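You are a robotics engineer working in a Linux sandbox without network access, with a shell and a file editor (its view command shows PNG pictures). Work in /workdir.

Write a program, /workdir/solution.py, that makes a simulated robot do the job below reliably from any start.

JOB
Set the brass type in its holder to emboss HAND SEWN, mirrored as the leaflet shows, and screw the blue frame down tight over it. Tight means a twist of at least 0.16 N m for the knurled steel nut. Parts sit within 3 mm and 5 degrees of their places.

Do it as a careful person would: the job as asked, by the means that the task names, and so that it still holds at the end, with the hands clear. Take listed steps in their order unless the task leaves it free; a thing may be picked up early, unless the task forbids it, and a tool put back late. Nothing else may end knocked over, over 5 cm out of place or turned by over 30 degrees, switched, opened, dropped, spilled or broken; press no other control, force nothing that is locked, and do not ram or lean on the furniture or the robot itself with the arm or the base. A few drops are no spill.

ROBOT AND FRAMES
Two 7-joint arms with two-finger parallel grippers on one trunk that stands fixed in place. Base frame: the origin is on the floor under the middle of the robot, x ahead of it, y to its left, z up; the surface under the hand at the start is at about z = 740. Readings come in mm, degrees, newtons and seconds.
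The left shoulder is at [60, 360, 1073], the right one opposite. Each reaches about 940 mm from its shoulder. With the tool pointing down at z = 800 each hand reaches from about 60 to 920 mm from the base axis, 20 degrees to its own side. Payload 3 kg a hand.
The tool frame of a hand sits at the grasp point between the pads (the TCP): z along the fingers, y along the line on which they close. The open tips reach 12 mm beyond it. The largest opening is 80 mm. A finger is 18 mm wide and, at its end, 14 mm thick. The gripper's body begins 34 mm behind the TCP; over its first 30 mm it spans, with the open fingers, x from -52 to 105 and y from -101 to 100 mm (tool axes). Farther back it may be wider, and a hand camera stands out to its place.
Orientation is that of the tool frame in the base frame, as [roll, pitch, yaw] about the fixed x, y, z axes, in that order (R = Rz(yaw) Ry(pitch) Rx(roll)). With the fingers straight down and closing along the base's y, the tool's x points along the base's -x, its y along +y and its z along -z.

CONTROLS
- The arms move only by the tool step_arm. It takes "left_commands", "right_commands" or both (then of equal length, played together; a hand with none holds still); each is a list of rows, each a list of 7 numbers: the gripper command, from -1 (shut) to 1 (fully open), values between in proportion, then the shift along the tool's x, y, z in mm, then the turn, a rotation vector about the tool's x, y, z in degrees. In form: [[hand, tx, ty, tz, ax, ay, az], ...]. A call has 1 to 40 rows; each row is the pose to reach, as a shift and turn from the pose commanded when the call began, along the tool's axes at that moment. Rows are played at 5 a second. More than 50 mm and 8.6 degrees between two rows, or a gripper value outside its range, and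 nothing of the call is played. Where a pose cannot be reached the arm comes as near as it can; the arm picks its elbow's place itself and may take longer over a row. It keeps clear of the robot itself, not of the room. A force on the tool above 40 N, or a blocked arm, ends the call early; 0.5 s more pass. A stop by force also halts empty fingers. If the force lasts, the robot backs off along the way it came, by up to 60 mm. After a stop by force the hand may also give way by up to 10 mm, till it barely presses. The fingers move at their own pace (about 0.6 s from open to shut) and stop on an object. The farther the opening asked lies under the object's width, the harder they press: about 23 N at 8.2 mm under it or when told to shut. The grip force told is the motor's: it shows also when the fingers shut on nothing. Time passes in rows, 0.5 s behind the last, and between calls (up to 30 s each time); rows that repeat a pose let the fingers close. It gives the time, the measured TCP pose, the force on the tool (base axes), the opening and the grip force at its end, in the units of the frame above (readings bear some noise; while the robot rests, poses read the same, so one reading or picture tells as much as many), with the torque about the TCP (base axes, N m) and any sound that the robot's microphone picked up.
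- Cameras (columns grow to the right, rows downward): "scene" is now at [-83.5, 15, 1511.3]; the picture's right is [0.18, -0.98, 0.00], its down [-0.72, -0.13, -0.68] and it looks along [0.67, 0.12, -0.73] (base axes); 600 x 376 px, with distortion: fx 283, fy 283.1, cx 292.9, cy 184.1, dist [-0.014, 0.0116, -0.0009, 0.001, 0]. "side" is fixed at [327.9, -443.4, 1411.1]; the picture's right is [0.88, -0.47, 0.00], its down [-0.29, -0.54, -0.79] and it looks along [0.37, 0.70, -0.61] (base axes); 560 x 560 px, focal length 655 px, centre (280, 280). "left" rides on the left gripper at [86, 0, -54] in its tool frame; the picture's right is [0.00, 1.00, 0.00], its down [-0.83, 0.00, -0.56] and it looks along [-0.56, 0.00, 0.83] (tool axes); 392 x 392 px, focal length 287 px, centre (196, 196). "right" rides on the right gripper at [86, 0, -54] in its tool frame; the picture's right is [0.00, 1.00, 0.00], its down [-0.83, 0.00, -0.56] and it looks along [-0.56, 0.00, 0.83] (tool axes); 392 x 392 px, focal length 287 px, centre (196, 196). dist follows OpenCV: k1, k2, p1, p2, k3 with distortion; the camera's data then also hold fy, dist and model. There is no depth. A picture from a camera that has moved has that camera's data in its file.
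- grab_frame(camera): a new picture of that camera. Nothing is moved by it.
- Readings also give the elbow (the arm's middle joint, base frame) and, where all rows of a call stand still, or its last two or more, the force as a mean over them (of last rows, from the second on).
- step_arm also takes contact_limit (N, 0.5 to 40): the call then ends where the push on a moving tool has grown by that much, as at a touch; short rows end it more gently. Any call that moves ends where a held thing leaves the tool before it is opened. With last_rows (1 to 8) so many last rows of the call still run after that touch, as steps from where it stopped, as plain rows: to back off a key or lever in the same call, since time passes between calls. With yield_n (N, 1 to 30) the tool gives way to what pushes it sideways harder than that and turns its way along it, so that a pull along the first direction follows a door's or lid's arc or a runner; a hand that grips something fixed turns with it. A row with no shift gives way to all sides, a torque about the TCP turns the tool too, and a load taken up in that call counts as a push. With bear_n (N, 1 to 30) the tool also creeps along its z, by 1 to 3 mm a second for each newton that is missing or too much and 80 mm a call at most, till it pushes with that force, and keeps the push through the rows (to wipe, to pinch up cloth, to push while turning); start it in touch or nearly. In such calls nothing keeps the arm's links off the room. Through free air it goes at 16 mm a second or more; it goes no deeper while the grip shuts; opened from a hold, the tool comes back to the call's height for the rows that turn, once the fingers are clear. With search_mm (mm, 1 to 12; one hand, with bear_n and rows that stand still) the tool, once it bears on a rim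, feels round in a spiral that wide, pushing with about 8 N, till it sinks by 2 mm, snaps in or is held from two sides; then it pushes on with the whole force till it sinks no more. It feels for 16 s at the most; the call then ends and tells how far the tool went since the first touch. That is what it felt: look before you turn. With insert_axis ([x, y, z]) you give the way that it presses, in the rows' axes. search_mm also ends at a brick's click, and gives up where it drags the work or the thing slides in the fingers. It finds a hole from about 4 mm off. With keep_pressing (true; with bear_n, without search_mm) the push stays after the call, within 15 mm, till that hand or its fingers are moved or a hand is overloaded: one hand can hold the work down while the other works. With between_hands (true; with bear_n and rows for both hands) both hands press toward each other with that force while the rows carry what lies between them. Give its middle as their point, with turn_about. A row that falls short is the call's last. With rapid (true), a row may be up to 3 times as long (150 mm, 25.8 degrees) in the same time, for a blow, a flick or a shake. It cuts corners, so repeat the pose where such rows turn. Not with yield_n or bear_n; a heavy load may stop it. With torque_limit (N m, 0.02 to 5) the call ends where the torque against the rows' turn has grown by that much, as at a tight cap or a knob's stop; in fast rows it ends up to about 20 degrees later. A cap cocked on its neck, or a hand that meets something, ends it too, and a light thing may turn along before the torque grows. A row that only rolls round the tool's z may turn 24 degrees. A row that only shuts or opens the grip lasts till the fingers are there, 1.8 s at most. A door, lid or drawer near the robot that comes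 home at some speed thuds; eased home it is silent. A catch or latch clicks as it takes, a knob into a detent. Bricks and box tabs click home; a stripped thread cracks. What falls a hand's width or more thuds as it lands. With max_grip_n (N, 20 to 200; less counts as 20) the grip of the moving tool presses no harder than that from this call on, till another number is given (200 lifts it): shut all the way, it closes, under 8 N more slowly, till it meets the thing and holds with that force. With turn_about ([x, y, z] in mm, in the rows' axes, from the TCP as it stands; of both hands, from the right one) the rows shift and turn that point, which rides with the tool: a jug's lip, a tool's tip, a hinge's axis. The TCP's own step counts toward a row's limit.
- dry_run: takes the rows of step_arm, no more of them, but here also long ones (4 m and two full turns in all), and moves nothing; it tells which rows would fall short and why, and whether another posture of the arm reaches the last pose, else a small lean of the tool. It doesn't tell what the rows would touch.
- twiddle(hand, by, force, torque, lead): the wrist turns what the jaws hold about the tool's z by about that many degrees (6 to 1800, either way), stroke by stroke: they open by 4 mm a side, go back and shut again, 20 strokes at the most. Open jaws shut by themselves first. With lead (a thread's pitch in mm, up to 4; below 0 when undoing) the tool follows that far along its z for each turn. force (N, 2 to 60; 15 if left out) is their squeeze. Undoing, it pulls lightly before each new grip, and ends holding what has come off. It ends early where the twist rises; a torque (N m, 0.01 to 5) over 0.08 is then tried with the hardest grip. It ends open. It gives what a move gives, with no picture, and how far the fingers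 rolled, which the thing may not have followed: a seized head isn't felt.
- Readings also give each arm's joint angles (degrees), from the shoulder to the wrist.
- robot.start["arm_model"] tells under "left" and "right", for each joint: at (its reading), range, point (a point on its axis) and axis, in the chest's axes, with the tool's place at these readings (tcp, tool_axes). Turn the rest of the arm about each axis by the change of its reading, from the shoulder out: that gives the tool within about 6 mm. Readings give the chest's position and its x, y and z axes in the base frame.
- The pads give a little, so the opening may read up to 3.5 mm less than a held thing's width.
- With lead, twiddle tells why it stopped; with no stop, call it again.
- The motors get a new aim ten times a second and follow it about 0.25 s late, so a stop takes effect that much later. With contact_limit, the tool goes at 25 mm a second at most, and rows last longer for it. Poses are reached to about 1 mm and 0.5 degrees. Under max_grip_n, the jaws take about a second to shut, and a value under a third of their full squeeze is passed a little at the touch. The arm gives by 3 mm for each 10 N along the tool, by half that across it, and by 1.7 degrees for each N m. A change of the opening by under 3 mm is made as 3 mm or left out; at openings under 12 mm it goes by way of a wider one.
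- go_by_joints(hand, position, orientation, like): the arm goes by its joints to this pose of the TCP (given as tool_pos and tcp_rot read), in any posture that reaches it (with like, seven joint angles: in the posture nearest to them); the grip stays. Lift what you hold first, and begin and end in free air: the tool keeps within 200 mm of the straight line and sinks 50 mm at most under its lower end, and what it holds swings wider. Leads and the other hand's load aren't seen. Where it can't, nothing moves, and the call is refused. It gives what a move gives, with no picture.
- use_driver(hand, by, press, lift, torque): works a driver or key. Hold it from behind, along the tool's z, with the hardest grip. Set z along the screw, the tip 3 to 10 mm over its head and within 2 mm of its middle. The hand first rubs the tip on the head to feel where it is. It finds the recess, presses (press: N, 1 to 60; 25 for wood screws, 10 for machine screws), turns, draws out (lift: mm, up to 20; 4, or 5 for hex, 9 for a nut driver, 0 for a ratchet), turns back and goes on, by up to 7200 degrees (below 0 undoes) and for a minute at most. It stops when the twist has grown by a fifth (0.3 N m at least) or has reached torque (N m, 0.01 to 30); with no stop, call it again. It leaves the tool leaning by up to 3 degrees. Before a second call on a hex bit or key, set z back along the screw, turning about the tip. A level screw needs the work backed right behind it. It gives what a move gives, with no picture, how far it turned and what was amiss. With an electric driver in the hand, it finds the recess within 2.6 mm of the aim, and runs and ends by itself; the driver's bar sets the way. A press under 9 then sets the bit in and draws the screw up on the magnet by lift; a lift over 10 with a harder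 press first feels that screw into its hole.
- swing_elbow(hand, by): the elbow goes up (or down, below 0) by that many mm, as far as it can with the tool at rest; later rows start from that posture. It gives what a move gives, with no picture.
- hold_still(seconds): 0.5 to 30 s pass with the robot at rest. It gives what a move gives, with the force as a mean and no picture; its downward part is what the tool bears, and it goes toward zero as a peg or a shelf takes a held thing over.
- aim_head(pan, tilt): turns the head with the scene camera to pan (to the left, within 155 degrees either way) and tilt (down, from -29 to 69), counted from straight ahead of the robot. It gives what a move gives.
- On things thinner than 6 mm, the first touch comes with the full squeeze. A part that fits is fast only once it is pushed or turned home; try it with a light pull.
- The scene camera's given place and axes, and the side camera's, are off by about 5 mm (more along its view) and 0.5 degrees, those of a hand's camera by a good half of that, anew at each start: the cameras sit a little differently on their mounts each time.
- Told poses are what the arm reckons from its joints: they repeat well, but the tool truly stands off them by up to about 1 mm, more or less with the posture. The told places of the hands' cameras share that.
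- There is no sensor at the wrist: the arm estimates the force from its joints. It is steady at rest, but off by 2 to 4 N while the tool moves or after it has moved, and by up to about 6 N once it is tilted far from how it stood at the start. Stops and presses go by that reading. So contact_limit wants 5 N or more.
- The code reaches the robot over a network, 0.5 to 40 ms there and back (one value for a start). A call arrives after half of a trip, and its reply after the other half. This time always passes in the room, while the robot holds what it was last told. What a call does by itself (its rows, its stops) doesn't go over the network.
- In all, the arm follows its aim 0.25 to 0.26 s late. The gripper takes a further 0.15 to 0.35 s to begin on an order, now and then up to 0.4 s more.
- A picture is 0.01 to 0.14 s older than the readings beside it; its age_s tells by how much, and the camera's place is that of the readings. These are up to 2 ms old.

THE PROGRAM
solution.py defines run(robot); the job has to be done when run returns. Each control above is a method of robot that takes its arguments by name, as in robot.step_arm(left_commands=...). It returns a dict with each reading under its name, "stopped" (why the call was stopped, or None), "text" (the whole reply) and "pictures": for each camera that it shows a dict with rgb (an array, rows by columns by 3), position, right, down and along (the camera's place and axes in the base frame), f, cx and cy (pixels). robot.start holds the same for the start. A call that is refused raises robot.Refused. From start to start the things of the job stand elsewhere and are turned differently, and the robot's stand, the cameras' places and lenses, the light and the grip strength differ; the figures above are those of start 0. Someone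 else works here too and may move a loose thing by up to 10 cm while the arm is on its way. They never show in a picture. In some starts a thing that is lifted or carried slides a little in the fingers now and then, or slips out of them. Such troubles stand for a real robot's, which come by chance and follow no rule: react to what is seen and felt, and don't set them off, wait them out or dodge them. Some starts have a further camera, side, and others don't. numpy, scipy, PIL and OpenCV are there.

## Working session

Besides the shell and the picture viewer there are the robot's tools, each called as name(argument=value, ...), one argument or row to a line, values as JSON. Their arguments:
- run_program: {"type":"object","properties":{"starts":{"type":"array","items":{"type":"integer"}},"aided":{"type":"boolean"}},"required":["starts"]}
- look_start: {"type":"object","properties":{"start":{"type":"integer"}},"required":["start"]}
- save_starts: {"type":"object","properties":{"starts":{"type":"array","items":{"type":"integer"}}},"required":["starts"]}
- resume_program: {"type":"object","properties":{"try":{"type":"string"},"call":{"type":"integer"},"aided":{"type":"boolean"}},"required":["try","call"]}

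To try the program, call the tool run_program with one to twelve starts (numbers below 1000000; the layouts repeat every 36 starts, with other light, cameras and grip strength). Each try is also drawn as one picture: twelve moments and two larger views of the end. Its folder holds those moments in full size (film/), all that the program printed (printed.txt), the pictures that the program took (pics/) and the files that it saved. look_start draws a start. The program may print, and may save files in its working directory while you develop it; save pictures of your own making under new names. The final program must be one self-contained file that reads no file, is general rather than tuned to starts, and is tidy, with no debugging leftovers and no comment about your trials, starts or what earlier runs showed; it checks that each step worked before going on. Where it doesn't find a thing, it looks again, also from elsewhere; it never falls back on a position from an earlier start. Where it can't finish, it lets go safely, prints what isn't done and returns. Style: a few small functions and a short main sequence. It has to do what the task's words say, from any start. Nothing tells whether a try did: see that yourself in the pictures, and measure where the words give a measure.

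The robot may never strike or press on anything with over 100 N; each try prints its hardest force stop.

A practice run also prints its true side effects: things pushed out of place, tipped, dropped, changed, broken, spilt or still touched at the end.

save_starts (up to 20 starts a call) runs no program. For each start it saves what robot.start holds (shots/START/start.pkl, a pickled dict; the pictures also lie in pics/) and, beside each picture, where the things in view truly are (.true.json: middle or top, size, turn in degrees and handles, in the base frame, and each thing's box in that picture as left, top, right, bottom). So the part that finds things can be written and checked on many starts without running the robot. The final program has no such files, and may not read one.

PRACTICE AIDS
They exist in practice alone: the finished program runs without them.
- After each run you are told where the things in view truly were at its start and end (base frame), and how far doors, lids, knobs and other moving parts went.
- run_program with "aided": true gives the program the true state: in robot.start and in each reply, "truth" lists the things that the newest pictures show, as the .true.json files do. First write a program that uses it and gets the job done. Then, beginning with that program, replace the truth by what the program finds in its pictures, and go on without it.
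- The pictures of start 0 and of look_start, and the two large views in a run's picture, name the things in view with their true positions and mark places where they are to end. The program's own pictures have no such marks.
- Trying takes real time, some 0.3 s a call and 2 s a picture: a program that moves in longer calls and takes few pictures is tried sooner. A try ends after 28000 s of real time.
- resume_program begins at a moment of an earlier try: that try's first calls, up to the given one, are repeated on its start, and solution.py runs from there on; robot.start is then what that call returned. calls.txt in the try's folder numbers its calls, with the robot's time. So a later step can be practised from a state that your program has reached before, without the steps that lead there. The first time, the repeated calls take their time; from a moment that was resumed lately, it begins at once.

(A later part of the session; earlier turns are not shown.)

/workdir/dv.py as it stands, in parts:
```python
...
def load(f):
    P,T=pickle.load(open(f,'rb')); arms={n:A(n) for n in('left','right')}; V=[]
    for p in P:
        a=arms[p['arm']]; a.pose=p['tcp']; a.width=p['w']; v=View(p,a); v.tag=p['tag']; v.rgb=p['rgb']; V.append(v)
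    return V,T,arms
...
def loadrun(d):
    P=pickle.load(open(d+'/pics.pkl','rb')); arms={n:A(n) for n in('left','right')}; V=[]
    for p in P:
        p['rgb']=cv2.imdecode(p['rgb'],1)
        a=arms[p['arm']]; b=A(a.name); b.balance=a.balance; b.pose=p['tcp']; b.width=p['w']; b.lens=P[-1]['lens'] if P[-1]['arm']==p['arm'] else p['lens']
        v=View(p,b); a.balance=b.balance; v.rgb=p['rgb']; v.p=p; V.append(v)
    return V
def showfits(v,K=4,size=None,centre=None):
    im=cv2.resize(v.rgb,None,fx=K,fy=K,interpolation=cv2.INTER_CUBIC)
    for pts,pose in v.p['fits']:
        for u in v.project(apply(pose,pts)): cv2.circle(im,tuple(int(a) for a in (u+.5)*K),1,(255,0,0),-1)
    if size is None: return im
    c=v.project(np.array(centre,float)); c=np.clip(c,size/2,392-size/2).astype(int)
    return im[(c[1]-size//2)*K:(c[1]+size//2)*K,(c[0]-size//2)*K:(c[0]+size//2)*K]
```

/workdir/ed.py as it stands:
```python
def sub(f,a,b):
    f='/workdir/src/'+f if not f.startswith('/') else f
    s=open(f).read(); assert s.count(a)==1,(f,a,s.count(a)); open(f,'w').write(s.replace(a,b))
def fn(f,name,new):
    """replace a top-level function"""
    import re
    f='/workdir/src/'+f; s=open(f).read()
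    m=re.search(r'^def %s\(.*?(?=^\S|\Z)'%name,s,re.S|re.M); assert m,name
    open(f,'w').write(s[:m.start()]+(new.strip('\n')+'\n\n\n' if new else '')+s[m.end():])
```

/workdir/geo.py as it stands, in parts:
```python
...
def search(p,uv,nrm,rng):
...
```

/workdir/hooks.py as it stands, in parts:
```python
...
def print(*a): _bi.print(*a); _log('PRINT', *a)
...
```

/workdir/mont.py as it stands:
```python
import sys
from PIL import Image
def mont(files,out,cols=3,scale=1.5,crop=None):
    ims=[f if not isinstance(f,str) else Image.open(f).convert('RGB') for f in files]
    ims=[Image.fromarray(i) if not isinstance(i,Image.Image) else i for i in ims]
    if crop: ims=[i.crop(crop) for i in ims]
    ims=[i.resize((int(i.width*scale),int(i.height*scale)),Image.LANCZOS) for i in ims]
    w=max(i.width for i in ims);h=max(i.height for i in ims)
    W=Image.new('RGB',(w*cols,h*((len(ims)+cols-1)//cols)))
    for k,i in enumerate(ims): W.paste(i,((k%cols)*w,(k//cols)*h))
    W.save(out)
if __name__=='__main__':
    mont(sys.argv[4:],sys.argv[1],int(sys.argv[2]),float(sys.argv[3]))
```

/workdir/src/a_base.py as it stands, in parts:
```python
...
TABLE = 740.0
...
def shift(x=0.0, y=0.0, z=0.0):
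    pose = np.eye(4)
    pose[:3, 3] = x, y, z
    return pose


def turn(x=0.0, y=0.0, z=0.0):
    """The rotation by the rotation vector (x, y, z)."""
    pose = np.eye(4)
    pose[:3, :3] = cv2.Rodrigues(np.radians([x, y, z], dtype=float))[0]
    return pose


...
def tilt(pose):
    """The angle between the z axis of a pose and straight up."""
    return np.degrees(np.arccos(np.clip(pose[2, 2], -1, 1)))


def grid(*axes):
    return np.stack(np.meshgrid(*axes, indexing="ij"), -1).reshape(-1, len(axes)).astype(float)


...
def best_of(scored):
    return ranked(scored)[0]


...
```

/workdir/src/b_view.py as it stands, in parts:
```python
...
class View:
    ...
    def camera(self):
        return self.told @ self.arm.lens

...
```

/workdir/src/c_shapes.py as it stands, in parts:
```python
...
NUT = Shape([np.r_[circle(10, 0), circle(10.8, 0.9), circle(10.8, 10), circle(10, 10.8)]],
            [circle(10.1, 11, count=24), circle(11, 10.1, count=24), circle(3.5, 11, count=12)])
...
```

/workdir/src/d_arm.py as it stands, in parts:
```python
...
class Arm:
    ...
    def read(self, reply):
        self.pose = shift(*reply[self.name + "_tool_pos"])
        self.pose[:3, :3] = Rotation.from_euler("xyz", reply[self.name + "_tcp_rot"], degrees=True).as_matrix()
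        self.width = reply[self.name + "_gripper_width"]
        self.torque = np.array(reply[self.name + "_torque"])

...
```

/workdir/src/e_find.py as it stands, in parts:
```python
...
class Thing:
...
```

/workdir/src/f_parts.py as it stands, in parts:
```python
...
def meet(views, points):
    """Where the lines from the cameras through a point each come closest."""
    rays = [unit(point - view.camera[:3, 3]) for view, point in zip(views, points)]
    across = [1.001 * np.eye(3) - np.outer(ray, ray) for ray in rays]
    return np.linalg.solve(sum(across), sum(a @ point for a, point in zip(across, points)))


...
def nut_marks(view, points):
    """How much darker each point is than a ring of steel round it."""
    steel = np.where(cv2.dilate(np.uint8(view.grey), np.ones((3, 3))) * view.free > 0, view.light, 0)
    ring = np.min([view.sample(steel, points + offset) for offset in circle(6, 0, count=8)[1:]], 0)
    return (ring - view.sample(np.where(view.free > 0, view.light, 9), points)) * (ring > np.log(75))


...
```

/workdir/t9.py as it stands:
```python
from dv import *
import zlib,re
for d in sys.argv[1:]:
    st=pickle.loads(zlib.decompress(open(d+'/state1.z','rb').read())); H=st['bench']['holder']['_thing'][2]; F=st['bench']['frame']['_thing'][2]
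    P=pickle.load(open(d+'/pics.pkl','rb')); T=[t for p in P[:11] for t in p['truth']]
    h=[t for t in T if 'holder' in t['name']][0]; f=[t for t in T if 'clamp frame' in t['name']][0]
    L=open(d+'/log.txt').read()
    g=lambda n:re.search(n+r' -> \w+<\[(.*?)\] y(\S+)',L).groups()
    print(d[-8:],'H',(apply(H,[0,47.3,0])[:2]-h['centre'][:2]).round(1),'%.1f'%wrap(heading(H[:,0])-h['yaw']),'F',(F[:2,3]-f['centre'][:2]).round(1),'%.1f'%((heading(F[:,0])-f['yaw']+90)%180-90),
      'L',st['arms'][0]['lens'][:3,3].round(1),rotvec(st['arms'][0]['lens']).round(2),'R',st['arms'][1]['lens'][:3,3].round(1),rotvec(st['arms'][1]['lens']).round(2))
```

```bash
cd /workdir && grep -v "^ *[0-9.]* #[0-9]*  *pic" runs/020_start141/log.txt | sed -e 's/ j \[[^]]*\]//' | awk '$1>100 && $1<160' | cut -c1-230; echo ...;  grep -v "^ *[0-9.]* #[0-9]*  *pic" runs/020_start141/log.txt | sed -e 's/ j \[[^]]*\]//' | awk '$1>625 && $1<650' | cut -c1-230
```

```text
 102.4 #87    . l 8  [673.5 -11.8 836.5] F [ 1.2  0.5 -1. ] Tz 0.14 w 80.0 0.0  
 104.0 #89    . l 5  [637.7  66.5 835.6] F [1.  1.2 0.3] Tz 0.07 w 80.0 0.1  
 104.0 #90    find_block [655.   27.5 740. ] ( )
 104.0 #90    find_block -> M<[656.3  26.6   7.9] y-92.9 t0.0>
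 104.0 #90   inspect  block [715.  25. 740.]
 107.1 #92    . l 7  [735.3 -14.2 836.4] F [0.2 0.9 0. ] Tz 0.1 w 80.0 0.0  
 108.7 #94    . l 5  [696.6  62.8 836.2] F [ 0.8  0.5 -0.9] Tz 0.02 w 80.0 0.0  
 108.7 #95    find_block [715.  25. 740.] ( )
 108.7 #95    find_block -> T<[716.1  23.8   7.9] y-93.0 t0.0>
 108.7 #95   inspect  block [450.    7.5 740. ]
 112.2 #97    . l 9  [459.6 -35.8 836.5] F [ 0.7  0.6 -0.1] Tz 0.01 w 80.0 0.0  
 113.8 #99    . l 5  [441.7  49.5 835.9] F [ 0.4 -0.1 -0.8] Tz 0.08 w 80.0 0.0  
 113.8 #100    find_block [450.    7.5 740. ] ( )
 113.8 #100    find_block -> A<[457.3   7.1  -0.1] y-87.0 t0.0>
 113.8 #100   inspect  nut [645.  -32.5 740. ]
 117.6 #102    . l 10  [660.9 -73.1 836.4] F [ 1.  -0.1 -1.4] Tz 0.1 w 80.0 0.1  
 119.1 #104    . l 5  [630.9   7.2 835.1] F [2.7 0.6 0.7] Tz 0.06 w 80.0 0.0  
 119.1 #105    find_nut [645.  -32.5 740. ] ( )
 119.1 #105    find_nut -> nut<[642.  -30.5   8.3] y0.0 t0.0>
 119.1 #106   take  diamond<[560.7  49.4  -0.1] y99.8 t0.0> G(left <[560.7  49.4  24.9] y99.8 t180.0> o31)
 122.7 #107    . l 11  [560.9  49.3 815.2] F [0.7 0.7 1.5] Tz 0.1 w 31.1 0.2  
 122.7 #108      fit <[560.4  48.5  -0.1] y100.0 t0.0> met 0.71 moved [-0.9  0.5  0. ] [-0.  -0.   0.3] [('diamond ', [561.0, 49.0, 756.0], 101.0, 0)]
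 125.7 #109    . l 8 {'contact_limit': 12} [560.   48.5 764.5] F [0.1 0.4 0.6] Tz 0.29 w 31.1 0.0  
 127.0 #110    . l 2  [560.1  48.7 764.6] F [0.6 1.2 0.6] Tz 0.19 w 20.6 30.5  
 127.0 #110   hover  <[-85.3   0.   12. ] y-0.0 t0.0> (0 0 45)
 129.3 #111    . l 9  [452.2  95.4 822.5] F [ 1.6  0.6 -2.2] Tz 0.19 w 20.6 29.9  
 129.3 #112    check_grip left 
 129.3 #112       fit <[451.8  95.2  57.8] y85.5 t0.4> met 0.37 moved [0.1 0.2 0. ] [ 0.1 -0.3  0. ] [('diamond ', [452.0, 96.0, 814.0], 86.0, 0)]
 129.3 #112       fit <[451.8  90.3  56.6] y85.5 t3.3> met 0.31 moved [ 7.2 -0.2 -0.3] [ -0.1 -16.8  -0. ] [('diamond ', [452.0, 96.0, 814.0], 86.0, 0)]
 129.3 #112       fit <[451.9  96.8  58.8] y85.5 t0.7> met 0.65 moved [4.7 0.3 1.1] [ 0.1 -0.7  0. ] [('diamond ', [452.0, 96.0, 814.0], 86.0, 0)]
 129.3 #112       fit <[452.1  98.9  58.9] y85.4 t14.5> met 0.56 moved [-1.7  0.3  0.3] [ 0.1  5.4 -0. ] [('diamond ', [452.0, 96.0, 814.0], 86.0, 0)]
 129.3 #112       fit <[451.7  88.1  56.3] y85.6 t16.3> met 0.13 moved [ 3.8 -0.2  2.4] [-0.1 -3.8 -0. ] [('diamond ', [452.0, 96.0, 814.0], 86.0, 0)]
 129.3 #112       fit <[451.8  95.8  57.8] y85.5 t1.8> met 0.58 moved [3.7 0.3 4. ] [ 0.1 -1.9  0. ] [('diamond ', [452.0, 96.0, 814.0], 86.0, 0)]
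 129.3 #112       fit <[452.1  98.5  54.9] y85.4 t15.0> met 0.27 moved [-2.   0.2  0.4] [ 0.1  4.9 -0. ] [('diamond ', [452.0, 96.0, 814.0], 86.0, 0)]
 129.3 #112       fit <[451.6  87.3  51.9] y85.6 t20.7> met 0.41 moved [ 3.2 -0.2  1.8] [-0.1  0.6 -0.1] [('diamond ', [452.0, 96.0, 814.0], 86.0, 0)]
 129.3 #112       fit <[452.   96.   50.7] y85.5 t2.3> met 0.17 moved [3.9 0.1 0.9] [ 0.  -2.4  0. ] [('diamond ', [452.0, 96.0, 814.0], 86.0, 0)]
 129.3 #112       fit <[452.5 103.1  54.3] y85.3 t30.6> met 0.40 moved [3.4 0.2 2.1] [  0.  -10.7   0. ] [('diamond ', [452.0, 96.0, 814.0], 86.0, 0)]
 129.3 #112       fit <[452.1  97.6  60.5] y85.6 t6.2> met 0.59 moved [9.9 0.2 4.8] [  0.  -13.9   0. ] [('diamond ', [452.0, 96.0, 814.0], 86.0, 0)]
 129.3 #112       fit <[451.9  96.9  59. ] y85.5 t0.6> met 0.65 moved [1.8 0.3 1.2] [ 0.1 -0.6  0. ] [('diamond ', [452.0, 96.0, 814.0], 86.0, 0)]
 129.3 #112       fit <[452.1  98.4  58.2] y85.4 t16.0> met 0.43 moved [-5.2  0.2  0.8] [ 0.1  3.9 -0. ] [('diamond ', [452.0, 96.0, 814.0], 86.0, 0)]
 129.3 #112       fit <[451.6  91.7  55.5] y85.6 t13.1> met 0.38 moved [4.7 0.1 1.9] [ 0. -7.  0.] [('diamond ', [452.0, 96.0, 814.0], 86.0, 0)]
 129.3 #112       fit <[451.8  92.2  54.6] y85.5 t0.6> met 0.47 moved [-2.9 -0.   0.8] [-0.   0.4 -0. ] [('diamond ', [452.0, 96.0, 814.0], 86.0, 0)]
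 129.3 #112       fit <[452.9 107.   56.7] y85.3 t30.6> met 0.34 moved [3.8 0.1 0.2] [  0.  -10.7   0. ] [('diamond ', [452.0, 96.0, 814.0], 86.0, 0)]
 129.3 #112       fit <[451.7  87.6  52.4] y85.6 t21.2> met 0.43 moved [ 0.6 -0.2  1.3] [-0.1  1.1 -0.1] [('diamond ', [452.0, 96.0, 814.0], 86.0, 0)]
 129.3 #112       fit <[452.2  98.6  52.1] y85.5 t3.1> met 0.19 moved [3.5 0.1 2.3] [ 0.  -3.2  0. ] [('diamond ', [452.0, 96.0, 814.0], 86.0, 0)]
 129.3 #112       fit <[453.7 118.7  63.6] y85.4 t31.0> met 0.43 moved [18.6  0.2  6.5] [  0.1 -11.1   0.1] []
 129.3 #112       fit <[452.1  97.9  60.8] y85.6 t6.6> met 0.61 moved [7.3 0.2 4.2] [  0.  -13.5   0.1] [('diamond ', [452.0, 96.0, 814.0], 86.0, 0)]
 129.3 #112       fit <[451.9  97.2  59.2] y85.5 t0.4> met 0.67 moved [-1.   0.3  1.5] [ 0.1 -0.2  0. ] [('diamond ', [452.0, 96.0, 814.0], 86.0, 0)]
 129.3 #112       fit <[452.9 105.   58.3] y85.4 t16.5> met 0.21 moved [-1.8 -0.  -0.3] [-0.   3.4 -0. ] [('diamond ', [452.0, 96.0, 814.0], 86.0, 0)]
 129.3 #112       fit <[451.6  90.4  55.2] y85.6 t24.3> met 0.45 moved [0.7 0.1 0.1] [ 0.   4.2 -0. ] [('diamond ', [452.0, 96.0, 814.0], 86.0, 0)]
 129.3 #112       fit <[452.3 100.9  53.9] y85.5 t0.9> met 0.24 moved [2.9 0.2 0.1] [ 0.1 -0.9  0. ] [('diamond ', [452.0, 96.0, 814.0], 86.0, 0)]
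 129.3 #112       fit <[453.8 119.   63.8] y85.4 t30.8> met 0.47 moved [14.7  0.2  3.9] [  0.  -10.9   0.1] []
 129.3 #112       fit <[451.7  88.1  52.9] y85.6 t21.9> met 0.44 moved [-1.9 -0.2  0.9] [-0.1  1.8 -0.1] [('diamond ', [452.0, 96.0, 814.0], 86.0, 0)]
 129.3 #112       fit <[452.2  99.3  52.7] y85.5 t1.9> met 0.20 moved [1.2 0.1 2.9] [ 0. -2.  0.] [('diamond ', [452.0, 96.0, 814.0], 86.0, 0)]
 129.3 #112       fit <[453.9 115.9  60. ] y85.3 t31.8> met 0.39 moved [11.9 -0.2  5.1] [ -0.1 -11.9  -0. ] []
 129.3 #112    check_grip -> 0.67
 129.3 #112   hover -> 
 129.3 #112     fit <[459.5 179.7   0. ] y85.4 t0.0> met 0.82 moved [-0. -0.  0.] [-0.  0. -0.] [('type hol', [413.0, 183.0, 758.0], 85.0, 0)]
 129.3 #112     fit <[459.5 179.7   0. ] y85.3 t0.0> met 0.82 moved [-0. -0.  0.] [-0.  0. -0.] [('type hol', [413.0, 183.0, 758.0], 85.0, 0)]
 129.3 #112   lower  <[-85.3   0.   12. ] y-0.0 t0.0> 36 ((3 0) (4 0) (3 1) (3 -1)) 5
 130.6 #113    . l 3  [452.9  95.6 811.4] F [-0.2  0.9 -0.8] Tz 0.2 w 20.6 29.8  
 133.0 #114    . l 10 {'contact_limit': 9} [453.4  95.7 776.8] F [1.5 0.  0.8] Tz 0.17 w 20.6 30.0 stopped in row 9 (left hand): the force on the tool changed by as much as was asked; the commanded pose now lies on the row's line 
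 134.7 #115   . l 6  [453.   93.1 776.8] F [1.8 4.2 2.3] Tz 0.15 w 20.6 30.2  
 135.8 #116   . l 3  [453.   93.2 776.8] F [1.  1.8 2.1] Tz 0.18 w 20.6 29.9  
 136.9 #117   . l 2  [452.9  93.2 775.5] F [ 1.1 -0.1  0.1] Tz 0.03 w 30.6 0.1 stopped in row 2 (left hand): the force on the tool passed its limit at 43 N (the readings are from after the stop); the commanded 
 138.4 #118   . l 5  [452.2  92.9 819.8] F [-0.1  1.8 -0.5] Tz -0.12 w 30.6 0.1  
 138.4 #118   check_seat  diamond<[560.4  48.5  -0.1] y100.0 t0.0> <[-85.3   0.   12. ] y-0.0 t0.0>
 138.4 #119      fit <[452.5  94.4  13.1] y85.4 t0.5> met 0.71 moved [-0.3  0.   1.1] [ 0.5 -0.   0. ] [('diamond ', [453.0, 94.0, 768.0], 86.0, 0)]
 138.4 #119  set_block  1
 138.4 #120   take  N<[636.2 309.7  -0.2] y159.1 t0.0> G(left <[634.  310.5  24.8] y159.1 t180.0> o31)
 142.1 #121    . l 15  [634.5 310.3 815.2] F [0.7 0.  0. ] Tz 0.1 w 30.6 0.1  
 142.1 #122      fit <[636.8 309.3  -0.2] y158.7 t0.0> met 0.69 moved [-0.7  0.1  0. ] [ 0.  -0.  -0.5] [('letter n', [636.0, 309.0, 756.0], -21.0, 0)]
 145.1 #123    . l 8 {'contact_limit': 12} [634.7 310.9 765.3] F [1.8 2.1 0.9] Tz 0.11 w 30.6 0.0  
 146.2 #124    . l 2  [634.7 311.  765.3] F [1.5 2.4 1. ] Tz 0.12 w 20.6 29.9  
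 146.2 #124   hover  <[-70.1   0.   12. ] y0.0 t0.0> (0 0 45)
 149.9 #125    . l 16  [454.2 112.9 822.9] F [ 0.1  1.2 -1.1] Tz 0.16 w 20.6 29.9  
 149.9 #126    check_grip left 
 149.9 #126       fit <[453.5 109.7  57.5] y85.2 t0.5> met 0.40 moved [-0.6  0.3  0. ] [ 0.1 -0.2  0. ] [('letter n', [454.0, 111.0, 813.0], -95.0, 1)]
 149.9 #126       fit <[453.2 101.7  58.2] y85.3 t10.8> met 0.42 moved [ 3.3 -0.1 -0.6] [-0.  -9.2 -0. ] [('letter n', [454.0, 111.0, 813.0], -95.0, 1)]
 149.9 #126       fit <[453.6 111.5  58.6] y85.2 t2.5> met 0.63 moved [4.2 0.3 1.2] [ 0.2 -2.5  0. ] [('letter n', [454.0, 111.0, 813.0], -95.0, 1)]
 149.9 #126       fit <[454.1 115.7  58.2] y85.0 t27.6> met 0.48 moved [-0.4  0.2  0.3] [ 0.1 -7.6 -0. ] [('letter n', [454.0, 111.0, 813.0], -95.0, 1)]
 149.9 #126       fit <[453.3 107.5  56.5] y85.3 t8.6> met 0.37 moved [8.  0.3 3.6] [  0.1 -11.4   0.1] [('letter n', [454.0, 111.0, 813.0], -95.0, 1)]
 149.9 #126       fit <[453.3 108.5  53.2] y85.1 t10.0> met 0.49 moved [ 1.1  0.3 -0.2] [ 0.1 -9.9 -0. ] [('letter n', [454.0, 111.0, 813.0], -95.0, 1)]
 149.9 #126       fit <[454.  114.4  52. ] y85.0 t27.6> met 0.40 moved [-2.4  0.2 -1.3] [ 0.1 -7.6 -0. ] [('letter n', [454.0, 111.0, 813.0], -95.0, 1)]
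 149.9 #126       fit <[453.2 105.9  53.7] y85.3 t7.7> met 0.31 moved [6.  0.2 4.1] [  0.1 -12.3   0. ] [('letter n', [454.0, 111.0, 813.0], -95.0, 1)]
 149.9 #126       fit <[453.1 100.1  48.8] y85.3 t17.6> met 0.30 moved [-7.3 -0.1 -0.7] [-0.1 17.6 -0. ] []
 149.9 #126       fit <[454.3 117.2  52. ] y85.1 t14.9> met 0.19 moved [1.5 0.1 1.4] [ 0.1  5.1 -0. ] [('letter n', [454.0, 111.0, 813.0], -95.0, 1)]
 149.9 #126       fit <[453.6 111.7  59.3] y85.3 t0.7> met 0.63 moved [9.5 0.4 2.8] [  0.2 -19.5   0.1] [('letter n', [454.0, 111.0, 813.0], -95.0, 1)]
 149.9 #126       fit <[453.6 111.8  57.7] y85.2 t3.4> met 0.48 moved [1.4 0.4 0.3] [ 0.2 -3.3  0. ] [('letter n', [454.0, 111.0, 813.0], -95.0, 1)]
 149.9 #126       fit <[453.4 110.   54. ] y85.1 t12.7> met 0.48 moved [-10.1   0.4  -0.7] [ 0.1  7.3 -0.1] [('letter n', [454.0, 111.0, 813.0], -95.0, 1)]
 149.9 #126       fit <[453.2 107.7  55.8] y85.4 t11.1> met 0.35 moved [5.5 0.4 1.9] [ 0.2 -8.9  0.1] [('letter n', [454.0, 111.0, 813.0], -95.0, 1)]
 149.9 #126       fit <[453.3 106.7  53.5] y85.2 t2.9> met 0.38 moved [-3.7  0.2  0.1] [ 0.1  2.9 -0. ] [('letter n', [454.0, 111.0, 813.0], -95.0, 1)]
 149.9 #126       fit <[454.4 119.3  54.9] y85.0 t27.8> met 0.37 moved [0.4 0.2 0.7] [ 0.1 -7.8 -0. ] [('letter n', [454.0, 111.0, 813.0], -95.0, 1)]
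 149.9 #126       fit <[453.2 102.5  51.7] y85.3 t22.3> met 0.35 moved [ 0.6 -0.   0.1] [0.  2.3 0. ] [('letter n', [454.0, 111.0, 813.0], -95.0, 1)]
 149.9 #126       fit <[453.4 106.7  48.2] y85.2 t5.0> met 0.18 moved [-3.7  0.1 -1.2] [ 0.  5. -0.] [('letter n', [454.0, 111.0, 813.0], -95.0, 1)]
 149.9 #126       fit <[454.6 119.1  53.1] y85.1 t16.6> met 0.16 moved [0.9 0.  2.9] [-0.   3.4  0. ] [('letter n', [454.0, 111.0, 813.0], -95.0, 1)]
 149.9 #126       fit <[453.6 111.6  60. ] y85.3 t5.9> met 0.50 moved [6.4 0.4 2.4] [  0.1 -14.1   0.1] [('letter n', [454.0, 111.0, 813.0], -95.0, 1)]
 149.9 #126       fit <[453.6 111.8  57.3] y85.2 t4.3> met 0.49 moved [-1.6  0.4 -0.1] [ 0.2 -4.3  0. ] [('letter n', [454.0, 111.0, 813.0], -95.0, 1)]
 149.9 #126       fit <[455.4 125.2  60.3] y85.1 t19.7> met 0.41 moved [ 3.7 -0.3  1. ] [-0.1  0.3 -0. ] [('letter n', [454.0, 111.0, 813.0], -95.0, 1)]
 149.9 #126       fit <[453.2 108.1  56.2] y85.4 t12.1> met 0.34 moved [2.9 0.5 1.5] [ 0.2 -7.9  0.1] [('letter n', [454.0, 111.0, 813.0], -95.0, 1)]
 149.9 #126       fit <[453.1 102.6  51.7] y85.3 t21.9> met 0.34 moved [-10.8   0.   -1.8] [ 0.  21.9  0. ] [('letter n', [454.0, 111.0, 813.0], -95.0, 1)]
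 149.9 #126       fit <[455.5 132.9  62.4] y85.1 t30.7> met 0.35 moved [12.9  0.3  4.2] [  0.1 -10.7   0.1] []
 149.9 #126       fit <[453.1 102.6  52.1] y85.4 t25.1> met 0.34 moved [-2.2  0.1 -0.5] [0.1 5.1 0. ] [('letter n', [454.0, 111.0, 813.0], -95.0, 1)]
 149.9 #126       fit <[453.9 112.4  50.4] y85.2 t1.2> met 0.22 moved [-1.   0.1  1. ] [ 0.1 -1.1 -0. ] [('letter n', [454.0, 111.0, 813.0], -95.0, 1)]
 149.9 #126       fit <[454.9 123.8  53.7] y85.1 t20.5> met 0.13 moved [2.8 0.1 2.9] [ 0.  -0.5  0. ] [('letter n', [454.0, 111.0, 813.0], -95.0, 1)]
 149.9 #126    check_grip -> 0.63
 149.9 #126   hover -> 
 149.9 #126     fit <[459.5 179.7   0. ] y85.4 t0.0> met 0.80 moved [ 0. -0.  0.] [-0.  0. -0.] [('type hol', [413.0, 183.0, 758.0], 85.0, 0)]
 149.9 #126     fit <[459.6 179.7   0. ] y85.2 t0.0> met 0.83 moved [ 0.  -0.2  0. ] [-0.   0.  -0.2] [('type hol', [413.0, 183.0, 758.0], 85.0, 0)]
 149.9 #126   lower  <[-70.1   0.   12. ] y0.0 t0.0> 36 ((3 0) (4 0) (3 1) (3 -1)) 5
 151.2 #127    . l 3  [454.1 113.9 812.2] F [ 1.4 -0.9 -2.3] Tz 0.16 w 20.6 30.2  
 153.7 #128    . l 10 {'contact_limit': 9} [454.4 113.8 777.2] F [0.4 0.4 1.7] Tz 0.23 w 20.6 30.1 stopped in row 10 (left hand): the force on the tool changed by as much as was asked; the commanded pose now lies on the row's lin 
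 155.4 #129   . l 6  [454.1 111.2 777.1] F [0.1 4.9 3.6] Tz 0.14 w 20.6 29.6  
 156.6 #130   . l 3  [454.1 111.2 777.1] F [-0.4  2.4  3.4] Tz 0.13 w 20.6 29.9  
 158.1 #131   . l 2  [454.1 111.2 777.1] F [0.1 1.1 0.3] Tz 0.14 w 30.7 0.1  
 159.6 #132   . l 5  [454.  111.2 820.5] F [ 1.1  0.4 -0.5] Tz 0.06 w 30.7 0.0  
 159.6 #132   check_seat  N<[636.8 309.3  -0.2] y158.7 t0.0> <[-70.1   0.   12. ] y0.0 t0.0>
 159.6 #133      fit <[453.6 109.6  13.2] y85.4 t0.2> met 0.66 moved [-0.2  0.2  1.2] [ 0.  -0.2  0.1] [('letter n', [454.0, 109.0, 768.0], -95.0, 0)]
 159.6 #133  set_block  2
 159.6 #133   restage  W<[802.8 532.   -0.1] y-77.3 t0.0>
 159.6 #135    take  W<[802.8 532.   -0.1] y-77.3 t0.0> G(left <[802.8 532.   24.9] y-167.3 t180.0> o34)
...
 625.8 #414    . l 2  [447.2  50.9 780.3] F [1.3 0.3 2.3] Tz 0.05 w 20.4 29.8  
 627.3 #415    . l 5  [447.2  51.  780.3] F [-0.8  0.1  6.1] Tz 0.41 w 21.1 30.1  
 629.1 #416    . l 2  [447.2  51.  780.3] F [ 0.7 -0.8  0.2] Tz 0.13 w 29.2 0.1  
 629.1 #416   twist -> 0.28
 629.1 #416   twist left (448.91 51.26 781.30) -148.50 10 2
 630.0 #417    . l 2  [447.7  51.1 780.5] F [4.1 3.  4.7] Tz 0.09 w 29.0 0.1  
 631.3 #418    . l 2  [447.2  50.7 780.5] F [3.3 0.8 2.9] Tz -0.02 w 20.6 29.6  
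 632.9 #419    . l 5  [446.9  51.1 780.4] F [1.4 0.2 2.4] Tz 0.38 w 20.5 29.9  
 634.2 #420    . l 2  [447.   50.9 780.4] F [-0.2  0.6  5.8] Tz 0.16 w 28.3 0.1  
 634.2 #420   twist -> 0.22
 634.2 #420   twist left (448.91 51.26 781.30) -141.00 10 2
 635.2 #421    . l 2  [447.1  50.9 780.4] F [ 2.5 -1.9  3.2] Tz 0.08 w 28.6 0.2  
 636.6 #422    . l 2  [447.1  50.8 780.5] F [ 0.5 -0.5  4.6] Tz 0.04 w 21.1 30.1  
 638.1 #423    . l 5  [447.2  51.1 780.4] F [1.  2.1 2.8] Tz 0.25 w 20.5 30.1  
 639.3 #424    . l 2  [446.2  51.4 780.4] F [2.1 0.4 0. ] Tz 0.0 w 28.6 0.0 stopped in row 2 (left hand): the force on the tool passed its limit at 40 N (the readings are from after the stop); the commanded 
 639.3 #424   twist -> 0.25
 639.3 #424   twist left (448.91 51.26 781.30) -133.50 10 2
 640.2 #425    . l 2  [449.5  51.6 781.2] F [-0.3 -0.2  0.5] Tz 0.02 w 28.6 0.1  
 641.5 #426    . l 2  [448.5  52.  781.2] F [-3.5  3.9  3.1] Tz 0.18 w 21.1 29.4  
 643.1 #427    . l 5  [447.9  51.5 781. ] F [-2.1  4.   0.5] Tz 0.25 w 20.9 29.5  
 644.8 #428    . l 2  [447.9  51.5 781. ] F [1.6 1.3 0. ] Tz 0.14 w 28.9 0.1  
 644.8 #428   twist -> 0.11
 644.8 #428   twist left (448.91 51.26 781.30) -126.00 10 2
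 645.8 #429    . l 2  [448.9  51.4 780.7] F [ 0.3  0.9 -1.4] Tz 0.14 w 28.9 0.0  
 646.9 #430    . l 2  [447.8  51.6 780.7] F [-2.2  1.5 -2.6] Tz 0.09 w 20.8 29.9  
 648.4 #431    . l 5  [447.7  51.3 780.7] F [-3.3  2.3  0.4] Tz 0.14 w 21.1 29.9  
```

```bash
cd /workdir && cat > hm.py <<'E'
"""holder truth over time"""
import pickle,sys
for d in sys.argv[1:]:
    P=pickle.load(open(d+'/pics.pkl','rb')); last=None; out=[]
    for p in P:
        for t in p['truth']:
            if 'type holder' in t['name'] and (t['centre'],t['yaw'])!=last:
                last=(t['centre'],t['yaw']); out.append('%.0fs %s %s'%(p['t'],[int(c) for c in t['centre'][:2]],int(t['yaw'])))
    print(d[-8:],' | '.join(out))
E
python3 hm.py runs/020_start{108,128,129,138,141}; lg(){ grep -v "^ *[0-9.]* #[0-9]*  *\(pic\|fit\)" $1/log.txt | sed -e 's/ j \[[^]]*\]//' -e 's/stopped in row/STOP/' -e 's/(left hand): the force on the tool//' | awk -v a=$2 -v b=$3 '$1>a && $1<b' | cut -c1-150; }; lg runs/020_start141 375 402
```

```text
start108 3s [766, 247] -92 | 729s [766, 246] -92
start128 4s [742, 156] -91 | 911s [743, 155] -91
start129 4s [675, 208] -83 | 705s [674, 208] -83 | 908s [673, 207] -84 | 935s [675, 208] -83 | 956s [677, 209] -82 | 977s [680, 207] -80 | 996s [682, 208] -79
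start138 4s [637, 102] -92
start141 4s [413, 183] 85 | 503s [412, 183] 85 | 822s [410, 183] 86 | 898s [409, 186] 86 | 965s [406, 186] 87 | 1036s [407, 190] 87 | 1104s [405, 189] 88
 376.9 #269    . l 15  [466.6 268.1 821.7] F [ 0.9  0.6 -1.5] Tz 0.21 w 20.6 29.8  
 376.9 #270    check_grip left 
 376.9 #270    check_grip -> 0.61
 376.9 #270   hover -> 
 376.9 #270   lower  <[84.1  0.  12. ] y0.0 t0.0> 36 ((0.60 0) (1.60 0) (0.60 1) (0.60 -1)) 5
 378.8 #271    . l 6  [468.  281.5 813.1] F [ 0.9  0.  -0.9] Tz -0.01 w 20.6 29.8  
 381.1 #272    . l 10 {'contact_limit': 9} [467.9 278.4 780.6] F [ 1.3  0.2 -2.1] Tz 0.01 w 20.6 30.4 STOP 9  changed by as much as was asked; the com
 382.3 #273    . l 3  [467.9 278.1 813.4] F [ 1.9  1.5 -2.9] Tz -0.16 w 20.6 29.5  
 383.4 #274    . l 3  [468.1 282.9 813.9] F [ 1.8  0.5 -0.8] Tz 0.01 w 20.6 30.2  
 385.6 #275    . l 10 {'contact_limit': 9} [468.3 281.8 784.8] F [ 0.9 -0.4 -0.4] Tz 0.1 w 20.6 30.0 STOP 8  changed by as much as was asked; the comm
 386.7 #276    . l 3  [467.9 282.8 813.7] F [ 1.4 -0.8 -1.9] Tz -0.21 w 20.6 29.9  
 387.9 #277    . l 3  [467.1 282.5 813.5] F [ 1.6 -1.4 -1.3] Tz -0.18 w 20.6 30.0  
 390.1 #278    . l 10 {'contact_limit': 9} [466.7 281.5 784.6] F [ 1.5 -0.3  0.2] Tz -0.01 w 20.6 29.8 STOP 8  changed by as much as was asked; the co
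 391.2 #279    . l 3  [466.8 282.3 813.1] F [ 1.5  0.5 -1. ] Tz -0.03 w 20.6 30.1  
 392.3 #280    . l 3  [469.4 282.2 812.8] F [ 1.3 -0.2 -0.6] Tz -0.1 w 20.6 30.1  
 394.5 #281    . l 10 {'contact_limit': 9} [469.6 282.  784.8] F [ 2.1 -1.3 -0.1] Tz -0.01 w 20.6 30.1 STOP 8  changed by as much as was asked; the co
 395.6 #282    . l 3  [469.4 282.3 813.2] F [ 1.5 -0.1 -2.6] Tz -0.12 w 20.6 29.8  
 396.7 #283    . l 3  [467.5 280.6 813. ] F [ 1.2 -0.9 -1. ] Tz 0.07 w 20.6 30.1  
 399.1 #284    . l 10 {'contact_limit': 9} [468.1 279.1 781.8] F [ 1.  -0.5 -1.7] Tz -0.01 w 20.6 29.7 STOP 9  changed by as much as was asked; the co
 400.2 #285    . l 3  [468.3 279.4 813.3] F [ 0.9  0.3 -2. ] Tz -0.12 w 20.6 29.9  
 400.2 #285  PRINT Trying again: the diamond does not go down
 400.2 #285  recover  the diamond does not go down
 400.2 #285   put_aside  left
 400.2 #286    set_down  left <[ 430.  -112.5    0. ] y85.4 t0.0>
```

```bash
cd /workdir && cat > lg.sh <<'E'
#!/bin/bash
# lg.sh run t0 t1 [width]
grep -v "^ *[0-9.]* #[0-9]*  *\(pic\|fit\)" $1/log.txt | sed -e 's/ j \[[^]]*\]//' -e 's/stopped in row/STOP/' -e 's/(left hand): the force on the tool//' -e "s/{'contact_limit': \([0-9]*\)}/cl\1/" -e 's/  */ /g' | awk -v a=$2 -v b=$3 '$1>=a && $1<=b' | cut -c1-${4:-120}
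E
chmod +x lg.sh; grep "^ *376.9" runs/020_start141/log.txt | grep fit | awk '{for(i=1;i<=NF;i++) if($i=="met" && $(i+1)>0.5) print}' | sed 's/  */ /g' | cut -c1-170; grep "^ *376.9" runs/020_start141/log.txt | grep "pic\|fit" | head -2 | cut -c1-200; grep -A1 "check_seat" runs/020_start141/log.txt | grep fit | sed 's/  */ /g' | cut -c1-160
```

```text
 376.9 #270 fit <[465.9 264.9 57.9] y85.3 t1.8> met 0.59 moved [3.7 0.3 0.8] [ 0.1 -1.8 0. ] [('diamond ', [466.0, 265.0, 813.0], 86.0, 0)]
 376.9 #270 fit <[466.1 265.4 56.3] y85.2 t7.2> met 0.51 moved [-4.4 0.1 0.6] [ 0.1 12.8 -0. ] [('diamond ', [466.0, 265.0, 813.0], 86.0, 0)]
 376.9 #270 fit <[466.2 265.3 51. ] y85.1 t29.2> met 0.61 moved [-5. 0.1 -0.6] [ 0. -9.2 -0. ] [('diamond ', [466.0, 265.0, 813.0], 86.0, 0)]
 376.9 #270 fit <[465.9 265.1 58.1] y85.3 t1.6> met 0.61 moved [0.9 0.4 1. ] [ 0.1 -1.6 -0. ] [('diamond ', [466.0, 265.0, 813.0], 86.0, 0)]
 376.9 #270 fit <[466.1 266.2 57.3] y85.3 t5.4> met 0.52 moved [-0.9 0.3 0.2] [ 0.1 -5.4 0. ] [('diamond ', [466.0, 265.0, 813.0], 86.0, 0)]
 376.9 #270 fit <[459.7 179.6 0. ] y85.4 t0.0> met 0.66 moved [-0. -0. 0.] [ 0. -0. 0.] [('type hol', [413.0, 183.0, 758.0], 85.0, 0)]
 376.9 #270 fit <[459.8 179.6 0. ] y85.4 t0.0> met 0.67 moved [-0. -0.2 0. ] [ 0. -0. 0.1] [('type hol', [413.0, 183.0, 758.0], 85.0, 0)]
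 376.9 #270    pic 77
 376.9 #270       fit <[465.8 263.7  57.2] y85.3 t0.4> met 0.36 moved [-0.5  0.3  0. ] [ 0.1 -0.1 -0. ] [('diamond ', [466.0, 265.0, 813.0], 86.0, 0)]
```

```bash
cd /workdir && export OMP_NUM_THREADS=1 OPENBLAS_NUM_THREADS=1; grep -n -B3 "find_nut" runs/020_start108/log.txt | grep "pic\|find_nut" | sed 's/  */ /g' | cut -c1-110; echo; grep -n -B3 "find_nut" runs/020_start114/log.txt | grep "pic\|find_nut" | sed 's/  */ /g'| cut -c1-110; python3 t9.py runs/020_start114; grep "START 0 " -A17 ov.txt | grep -i nut;  grep "START 6 " -A17 ov.txt | grep -i nut
```

```text
99- 89.7 #73 pic 29
101- 91.4 #75 pic 30
102: 91.4 #75 find_nut [485. 170. 740.] ( )
103: 91.4 #75 find_nut -> nut<[485.7 169.5 0.3] y-0.0 t0.0>
135- 120.7 #99 pic 39
137- 122.2 #101 pic 40
138: 122.2 #101 find_nut [785. -85. 740.] ( )
420- 302.7 #218 pic 66
422- 304.5 #220 pic 67
423: 304.5 #220 find_nut [787.5 -82.5 740. ] ( )
449- 328.0 #240 pic 73
451- 329.5 #242 pic 74
452: 329.5 #242 find_nut [785. -85. 740.] ( )
455- 332.2 #245 pic 75
457- 333.9 #247 pic 76
458: 333.9 #247 find_nut [ 715. -340. 740.] ( )
488- 368.1 #270 pic 82
490- 369.6 #272 pic 83
491: 369.6 #272 find_nut [785. -85. 740.] ( )
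970- 759.3 #517 pic 118
972- 760.8 #519 pic 119
973: 760.8 #519 find_nut [742.5 350. 740. ] ( )
977- 768.1 #523 pic 120
979- 769.6 #525 pic 121
980: 769.6 #525 find_nut [785. -85. 740.] ( )
1000- 794.6 #545 pic 130
1002- 796.4 #547 pic 131
1003: 796.4 #547 find_nut [740. 357.5 740. ] ( )
1004: 796.4 #547 find_nut -> nut<[722.9 374.3 28.8] y-0.1 t1.9>
1008- 803.4 #551 pic 132
1010- 805.1 #553 pic 133
1011: 805.1 #553 find_nut [787.5 -82.5 740. ] ( )

99- 89.3 #73 pic 29
101- 90.9 #75 pic 30
102: 90.9 #75 find_nut [742.5 50. 740. ] ( )
103: 90.9 #75 find_nut -> nut<[744.4 51.5 0.3] y0.0 t0.0>
121- 109.0 #89 pic 35
123- 110.5 #91 pic 36
124: 110.5 #91 find_nut [735. -50. 740.] ( )
125: 110.5 #91 find_nut -> nut<[733.3 -50.2 0.3] y-0.0 t0.0>
start114 H [1.1 1.8] 0.5 F [2.  1.8] 0.1 L [-0.8 -0.7  0.8] [ 0.2  -0.28 -0.11] R [ 2.1 -1.6  3.2] [ 0.    0.13 -0.2 ]
    knurled steel nut [486.0, 171.0, 745.0] [22.0, 21.0, 11.0] -50.0 0 [740.0, 751.0] 
    knurled steel nut [785.0, -80.0, 751.0] [22.0, 21.0, 11.0] -150.0 45 [736.0, 766.0] 
    knurled steel nut [733.0, -52.0, 745.0] [22.0, 21.0, 11.0] -40.0 0 [740.0, 751.0] 
    knurled steel nut [742.0, 50.0, 745.0] [22.0, 21.0, 11.0] -107.0 0 [740.0, 751.0] 
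```

```bash
cd /workdir && export OMP_NUM_THREADS=1 OPENBLAS_NUM_THREADS=1; cat > t12.py <<'E'
from dv import *
V=loadrun('runs/020_start108')
ims=[]
for k in (39,40,66,67,120,121):
    v=V[k]; ims.append(showfits(v,K=4,size=90,centre=[785,-80,751]))
    print(k,v.p['arm'],[(t['centre'],t['yaw'],t['tilt']) for t in v.p['truth'] if 'nut' in t['name']], v.camera[:3,3])
mont(ims,'m.png',3,1)
E
python3 t12.py
```

```text
39 right [([785.0, -80.0, 751.0], -150.0, 45), ([486.0, 171.0, 745.0], -50.0, 0)] [727.29 -98.44 889.16]
40 right [([785.0, -80.0, 751.0], -150.0, 45), ([486.0, 171.0, 745.0], -50.0, 0)] [672.59 -32.65 889.16]
66 right [([785.0, -80.0, 751.0], -150.0, 45), ([486.0, 171.0, 745.0], -50.0, 0)] [733.41 -61.46 889.37]
67 right [([785.0, -80.0, 751.0], -150.0, 45), ([486.0, 171.0, 745.0], -50.0, 0)] [725.71  25.73 888.66]
120 right [([785.0, -80.0, 751.0], -150.0, 45), ([723.0, 376.0, 773.0], 46.0, 0)] [ 730.09 -100.14  889.16]
121 right [([785.0, -80.0, 751.0], -150.0, 45), ([723.0, 376.0, 773.0], 46.0, 0)] [673.28 -31.63 889.78]
```

View /workdir/m.png

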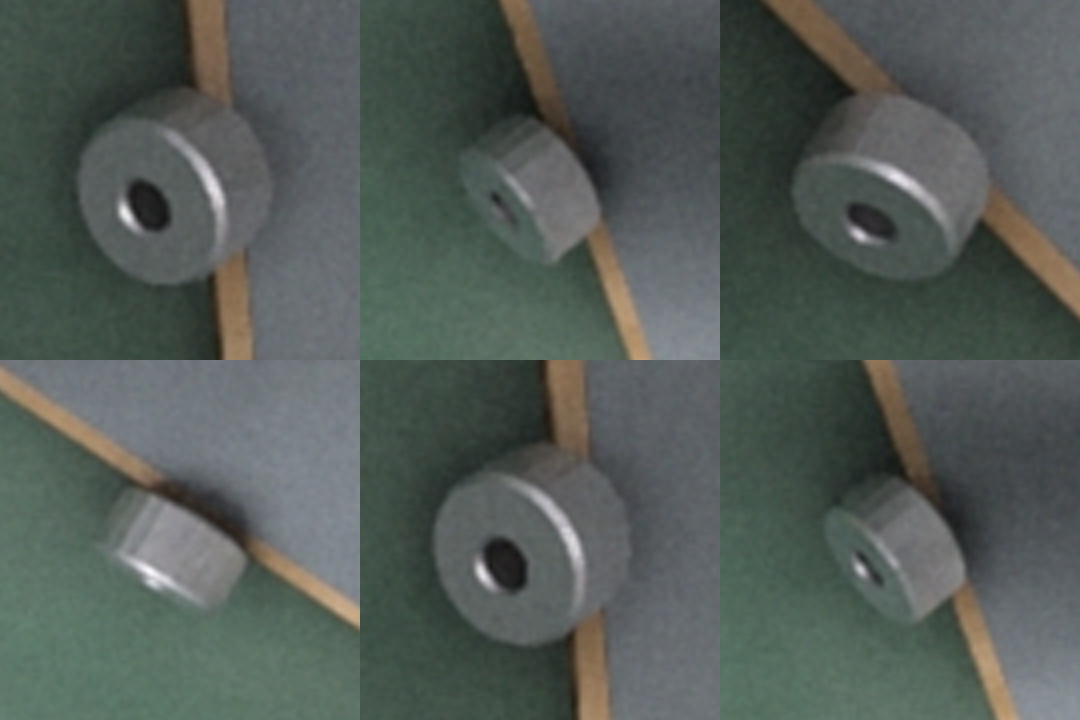

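```bash
cd /workdir && export OMP_NUM_THREADS=1 OPENBLAS_NUM_THREADS=1; python3 - <<'E'
from ed import *
fn('f_parts.py','find_nut','''
def find_nut(spot, views):
    """The nut near a spot, flat or leaning; None if there is none."""
    points = grid(*[np.arange(-22, 22.1, 0.5)] * 2, [15]).reshape(89, 89, 3) + [*spot[:2], TABLE]
    marks = [cv2.GaussianBlur(np.maximum(nut_marks(v, points), 0), (0, 0), 2) for v in views]
    holes = [points[np.unravel_index(mark.argmax(), mark.shape)] for mark in marks]
    attitudes = [turn()] + [turn(z=yaw) @ turn(x=40) for yaw in range(0, 360, 30)]
    met, _, pose = best_of(fit_part("nut", shift(*hole) @ attitude @ shift(z=-11), views)
                           for hole, attitude in product([meet(views, holes), *holes], attitudes))
    return Thing("nut", NUT, pose) if met > 0.5 else None
''')
E
cat > t13.py <<'E'
from dv import *
import re
def cases(d,name):
    L=open(d+'/log.txt').read().split('\n'); last=None
    for l in L:
        m=re.search(r' pic (\d+)',l)
        if m: last=int(m[1])
        m=re.search(name+r' \[(.*?)\]',l)
        if m: yield np.array(m[1].split(),float),last
if __name__=='__main__':
  _fp=fit_part; best=[0]
  def fit_part(*a):
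    r=_fp(*a); best[0]=max(best[0],r[0]); return r
  for d in sys.argv[1:]:
    V=loadrun(d)
    for spot,k in cases(d,'find_nut'):
        best[0]=0; t0=time.time(); r=find_nut(spot,V[k-1:k+1]); T=[t for t in V[k].p['truth']+V[k-1].p['truth'] if 'nut' in t['name'] and np.linalg.norm(np.array(t['centre'][:2])-spot[:2])<25]
        print(d[-3:],k,spot[:2],'%.2f'%best[0],r and ((r.middle-T[0]['centre']).round(1) if T else 'FALSE',round(tilt(r.pose))),T and T[0]['tilt'],'%.1fs'%(time.time()-t0))
E
python3 t13.py runs/020_start108 runs/020_start125 runs/019_start72 runs/020_start141
```

```text
108 30 [485. 170.] 0.00 (array([-0.3, -1.5,  0.7]), 0) 0 0.3s
108 40 [785. -85.] 0.00 (array([-0.4, -2. ,  1.2]), 44) 45 0.3s
108 67 [787.5 -82.5] 0.00 None 45 0.3s
108 74 [785. -85.] 0.00 (array([-0.2, -2. ,  1.1]), 45) 45 0.3s
108 76 [ 715. -340.] 0.00 None [] 0.3s
108 83 [785. -85.] 0.00 (array([-0.3, -1.8,  1.4]), 45) 45 0.3s
108 119 [742.5 350. ] 0.00 None [] 0.3s
108 121 [785. -85.] 0.00 (array([-0.3, -1.9,  1.1]), 45) 45 0.3s
108 131 [740.  357.5] 0.00 ('FALSE', 2) [] 0.3s
108 133 [787.5 -82.5] 0.00 None 45 0.3s
125 26 [507.5 220. ] 0.00 (array([-0.2,  0.2,  0.7]), 0) 0 0.3s
t72 30 [485.  172.5] 0.00 (array([-0.5,  0.4,  0.7]), 0) 0 0.3s
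t72 40 [787.5 -82.5] 0.00 (array([-0.8, -0.3, -1.7]), 44) 45 0.3s
t72 107 [742.5 375. ] 0.00 (array([-0.6,  0. ,  1. ]), 2) 0 0.3s
t72 109 [740. 350.] 0.00 None [] 0.3s
t72 111 [260. 250.] 0.00 None [] 0.3s
t72 113 [785.  -82.5] 0.00 None 45 0.3s
t72 123 [740. 360.] 0.00 (array([-0.6,  0.1,  1.3]), 2) 0 0.3s
t72 125 [277.5 355. ] 0.00 None [] 0.3s
t72 127 [272.5 325. ] 0.00 None [] 0.3s
t72 129 [787.5 -80. ] 0.00 (array([-0.1, -0.1,  0. ]), 45) 45 0.3s
141 32 [805. 140.] 0.00 (array([0.6, 0.1, 0.7]), 0) 0 0.3s
141 42 [645.  -32.5] 0.00 (array([-0.1,  0.5,  0.7]), 0) 0 0.3s
141 100 [467.5 322.5] 0.00 None 0 0.3s
141 110 [480.  332.5] 0.00 None [] 0.3s
141 112 [482.5 300. ] 0.00 (array([-0.5, -0.1,  1.4]), 4) 0 0.3s
141 117 [482.5 275. ] 0.00 None [] 0.3s
141 119 [460.   72.5] 0.00 None 0 0.3s
141 129 [480.  302.5] 0.00 (array([-0.5, -0.1,  1.4]), 2) 0 0.3s
141 134 [460.  327.5] 0.00 None 0 0.3s
141 136 [477.5 277.5] 0.00 None [] 0.3s
141 138 [460.   77.5] 0.00 None [] 0.3s
141 148 [475.  302.5] 0.00 (array([-0.2,  0.9,  1. ]), 5) 0 0.3s
141 153 [475. 280.] 0.00 None [] 0.3s
141 155 [460.   77.5] 0.00 None 0 0.3s
141 165 [475.  307.5] 0.00 (array([-0.4,  0.8,  1.3]), 3) 0 0.3s
141 170 [457.5 330. ] 0.00 None 0 0.3s
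141 172 [475.  282.5] 0.00 None [] 0.3s
141 182 [470. 340.] 0.00 None [] 0.3s
141 184 [470.  307.5] 0.00 (array([-0.2, -0.1,  1.2]), 5) 0 0.3s
```

```bash
cd /workdir && cat > jt.py <<'E'
import re,sys
for d in sys.argv[1:]:
  for h in 'lr':
    last=None; out=[]
    for l in open(d+'/log.txt'):
        m=re.search(r'^ *(\S+) #\d+ +\. %s \d+ .*? j \[(.*?)\]'%h,l)
        if m:
            j=[int(x) for x in m[2].split()]
            if last is None or abs(j[2]-last)>45: out.append('%.0fs:%s'%(float(m[1]),','.join(map(str,j[:3])))); last=j[2]
    print(d[-3:],h,' '.join(out[:14]))
E
python3 jt.py runs/020_start{134,129,141,138}; grep -m3 " r 1[0-9] .* -540" runs/020_start108/log.txt | cut -c1-200; grep -m3 " r [0-9]* .* -5[34][0-9]\.[0-9] 10" runs/020_start128/log.txt | cut -c1-200;  grep -m3 " l [0-9]* .* 5[34][0-9]\.[0-9] 10" runs/020_start128/log.txt | cut -c1-200
```

```text
134 l 3s:-12,-28,-16 35s:-17,25,46 101s:-21,-27,-7
134 r 4s:31,28,8 202s:92,34,-43 214s:141,-29,-110 218s:38,-54,-59 234s:161,-41,-114 238s:82,-54,-60 261s:119,-55,-116 280s:56,-83,-64
129 l 2s:-18,-27,-9 34s:-32,18,45 54s:-18,-2,-1 66s:-62,-11,50 81s:-89,-10,117 88s:-13,26,46 290s:72,41,-20 772s:-1,46,29
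129 r 4s:33,28,6 459s:20,-38,-45 722s:34,28,4 744s:19,-38,-45
141 l 2s:-22,-27,-6 34s:-38,27,51 42s:-24,51,5 316s:-43,20,54 328s:13,9,8 379s:-63,28,61 413s:61,34,-7 871s:-40,4,40 975s:-112,-18,126 1005s:-91,38,78 1010s:-135,44,134 1028s:-67,-14,80 1050s:-90,-31,131 1055s:-64,-32,34
141 r 4s:34,27,5 442s:-24,24,52 446s:48,15,-16 1133s:82,24,-64 1137s:114,34,-143
138 l 2s:-15,-27,-13 35s:-21,29,51 117s:-31,-27,3 758s:-89,-24,138 923s:-89,-48,55
138 r 4s:31,28,8 420s:20,-38,-46 723s:149,-55,-130 754s:50,-73,-64
 337.2 #248   . r 13  [ 400.6 -540.8 1040. ] F [ 1.3 -2.  -0.1] Tz -0.12 w 80.1 0.1 j [  7 -32 -34 150 -20  59 -12]  
 813.1 #557  . r 18  [ 400.5 -540.8 1040.3] F [ 1.1 -1.9 -1.5] Tz -0.14 w 80.1 0.0 j [ 12 -34 -38 149 -23  60 -10]  
  13.6 #10   . r 13  [ 398.6 -539.6 1039.6] F [-0.4  1.  -1.3] Tz -0.06 w 80.0 0.0 j [  3 -31 -30 150 -17  58 -14]  
 130.1 #107   . r 14  [ 400.8 -540.4 1038.4] F [-0.8  0.3  0.7] Tz -0.15 w 80.0 0.0 j [  5 -31 -32 150 -18  58 -13]  
 358.9 #244   . r 16  [ 399.1 -539.6 1040.6] F [ 0.7  1.  -0.6] Tz -0.17 w 80.0 0.2 j [ 28 -44 -52 148 -36  67   2]  
   1.8 #1   . l 6  [ 400.1  539.9 1039.8] F [-0.3  0.6 -1. ] Tz 0.09 w 80.0 0.1 j [-22 -27  -6 150  -3  56 -25]  
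  15.8 #11   . l 8  [ 600.3  539.9 1000. ] F [-1.9  0.7 -0.6] Tz -0.04 w 80.0 0.1 j [-17   8  -2 119   0  53 -19]  
  17.9 #13   . l 8  [ 399.7  539.7 1000. ] F [ 1.1  1.4 -1.8] Tz 0.03 w 80.0 0.0 j [-21 -23  -7 154  -4  49 -25]  
```

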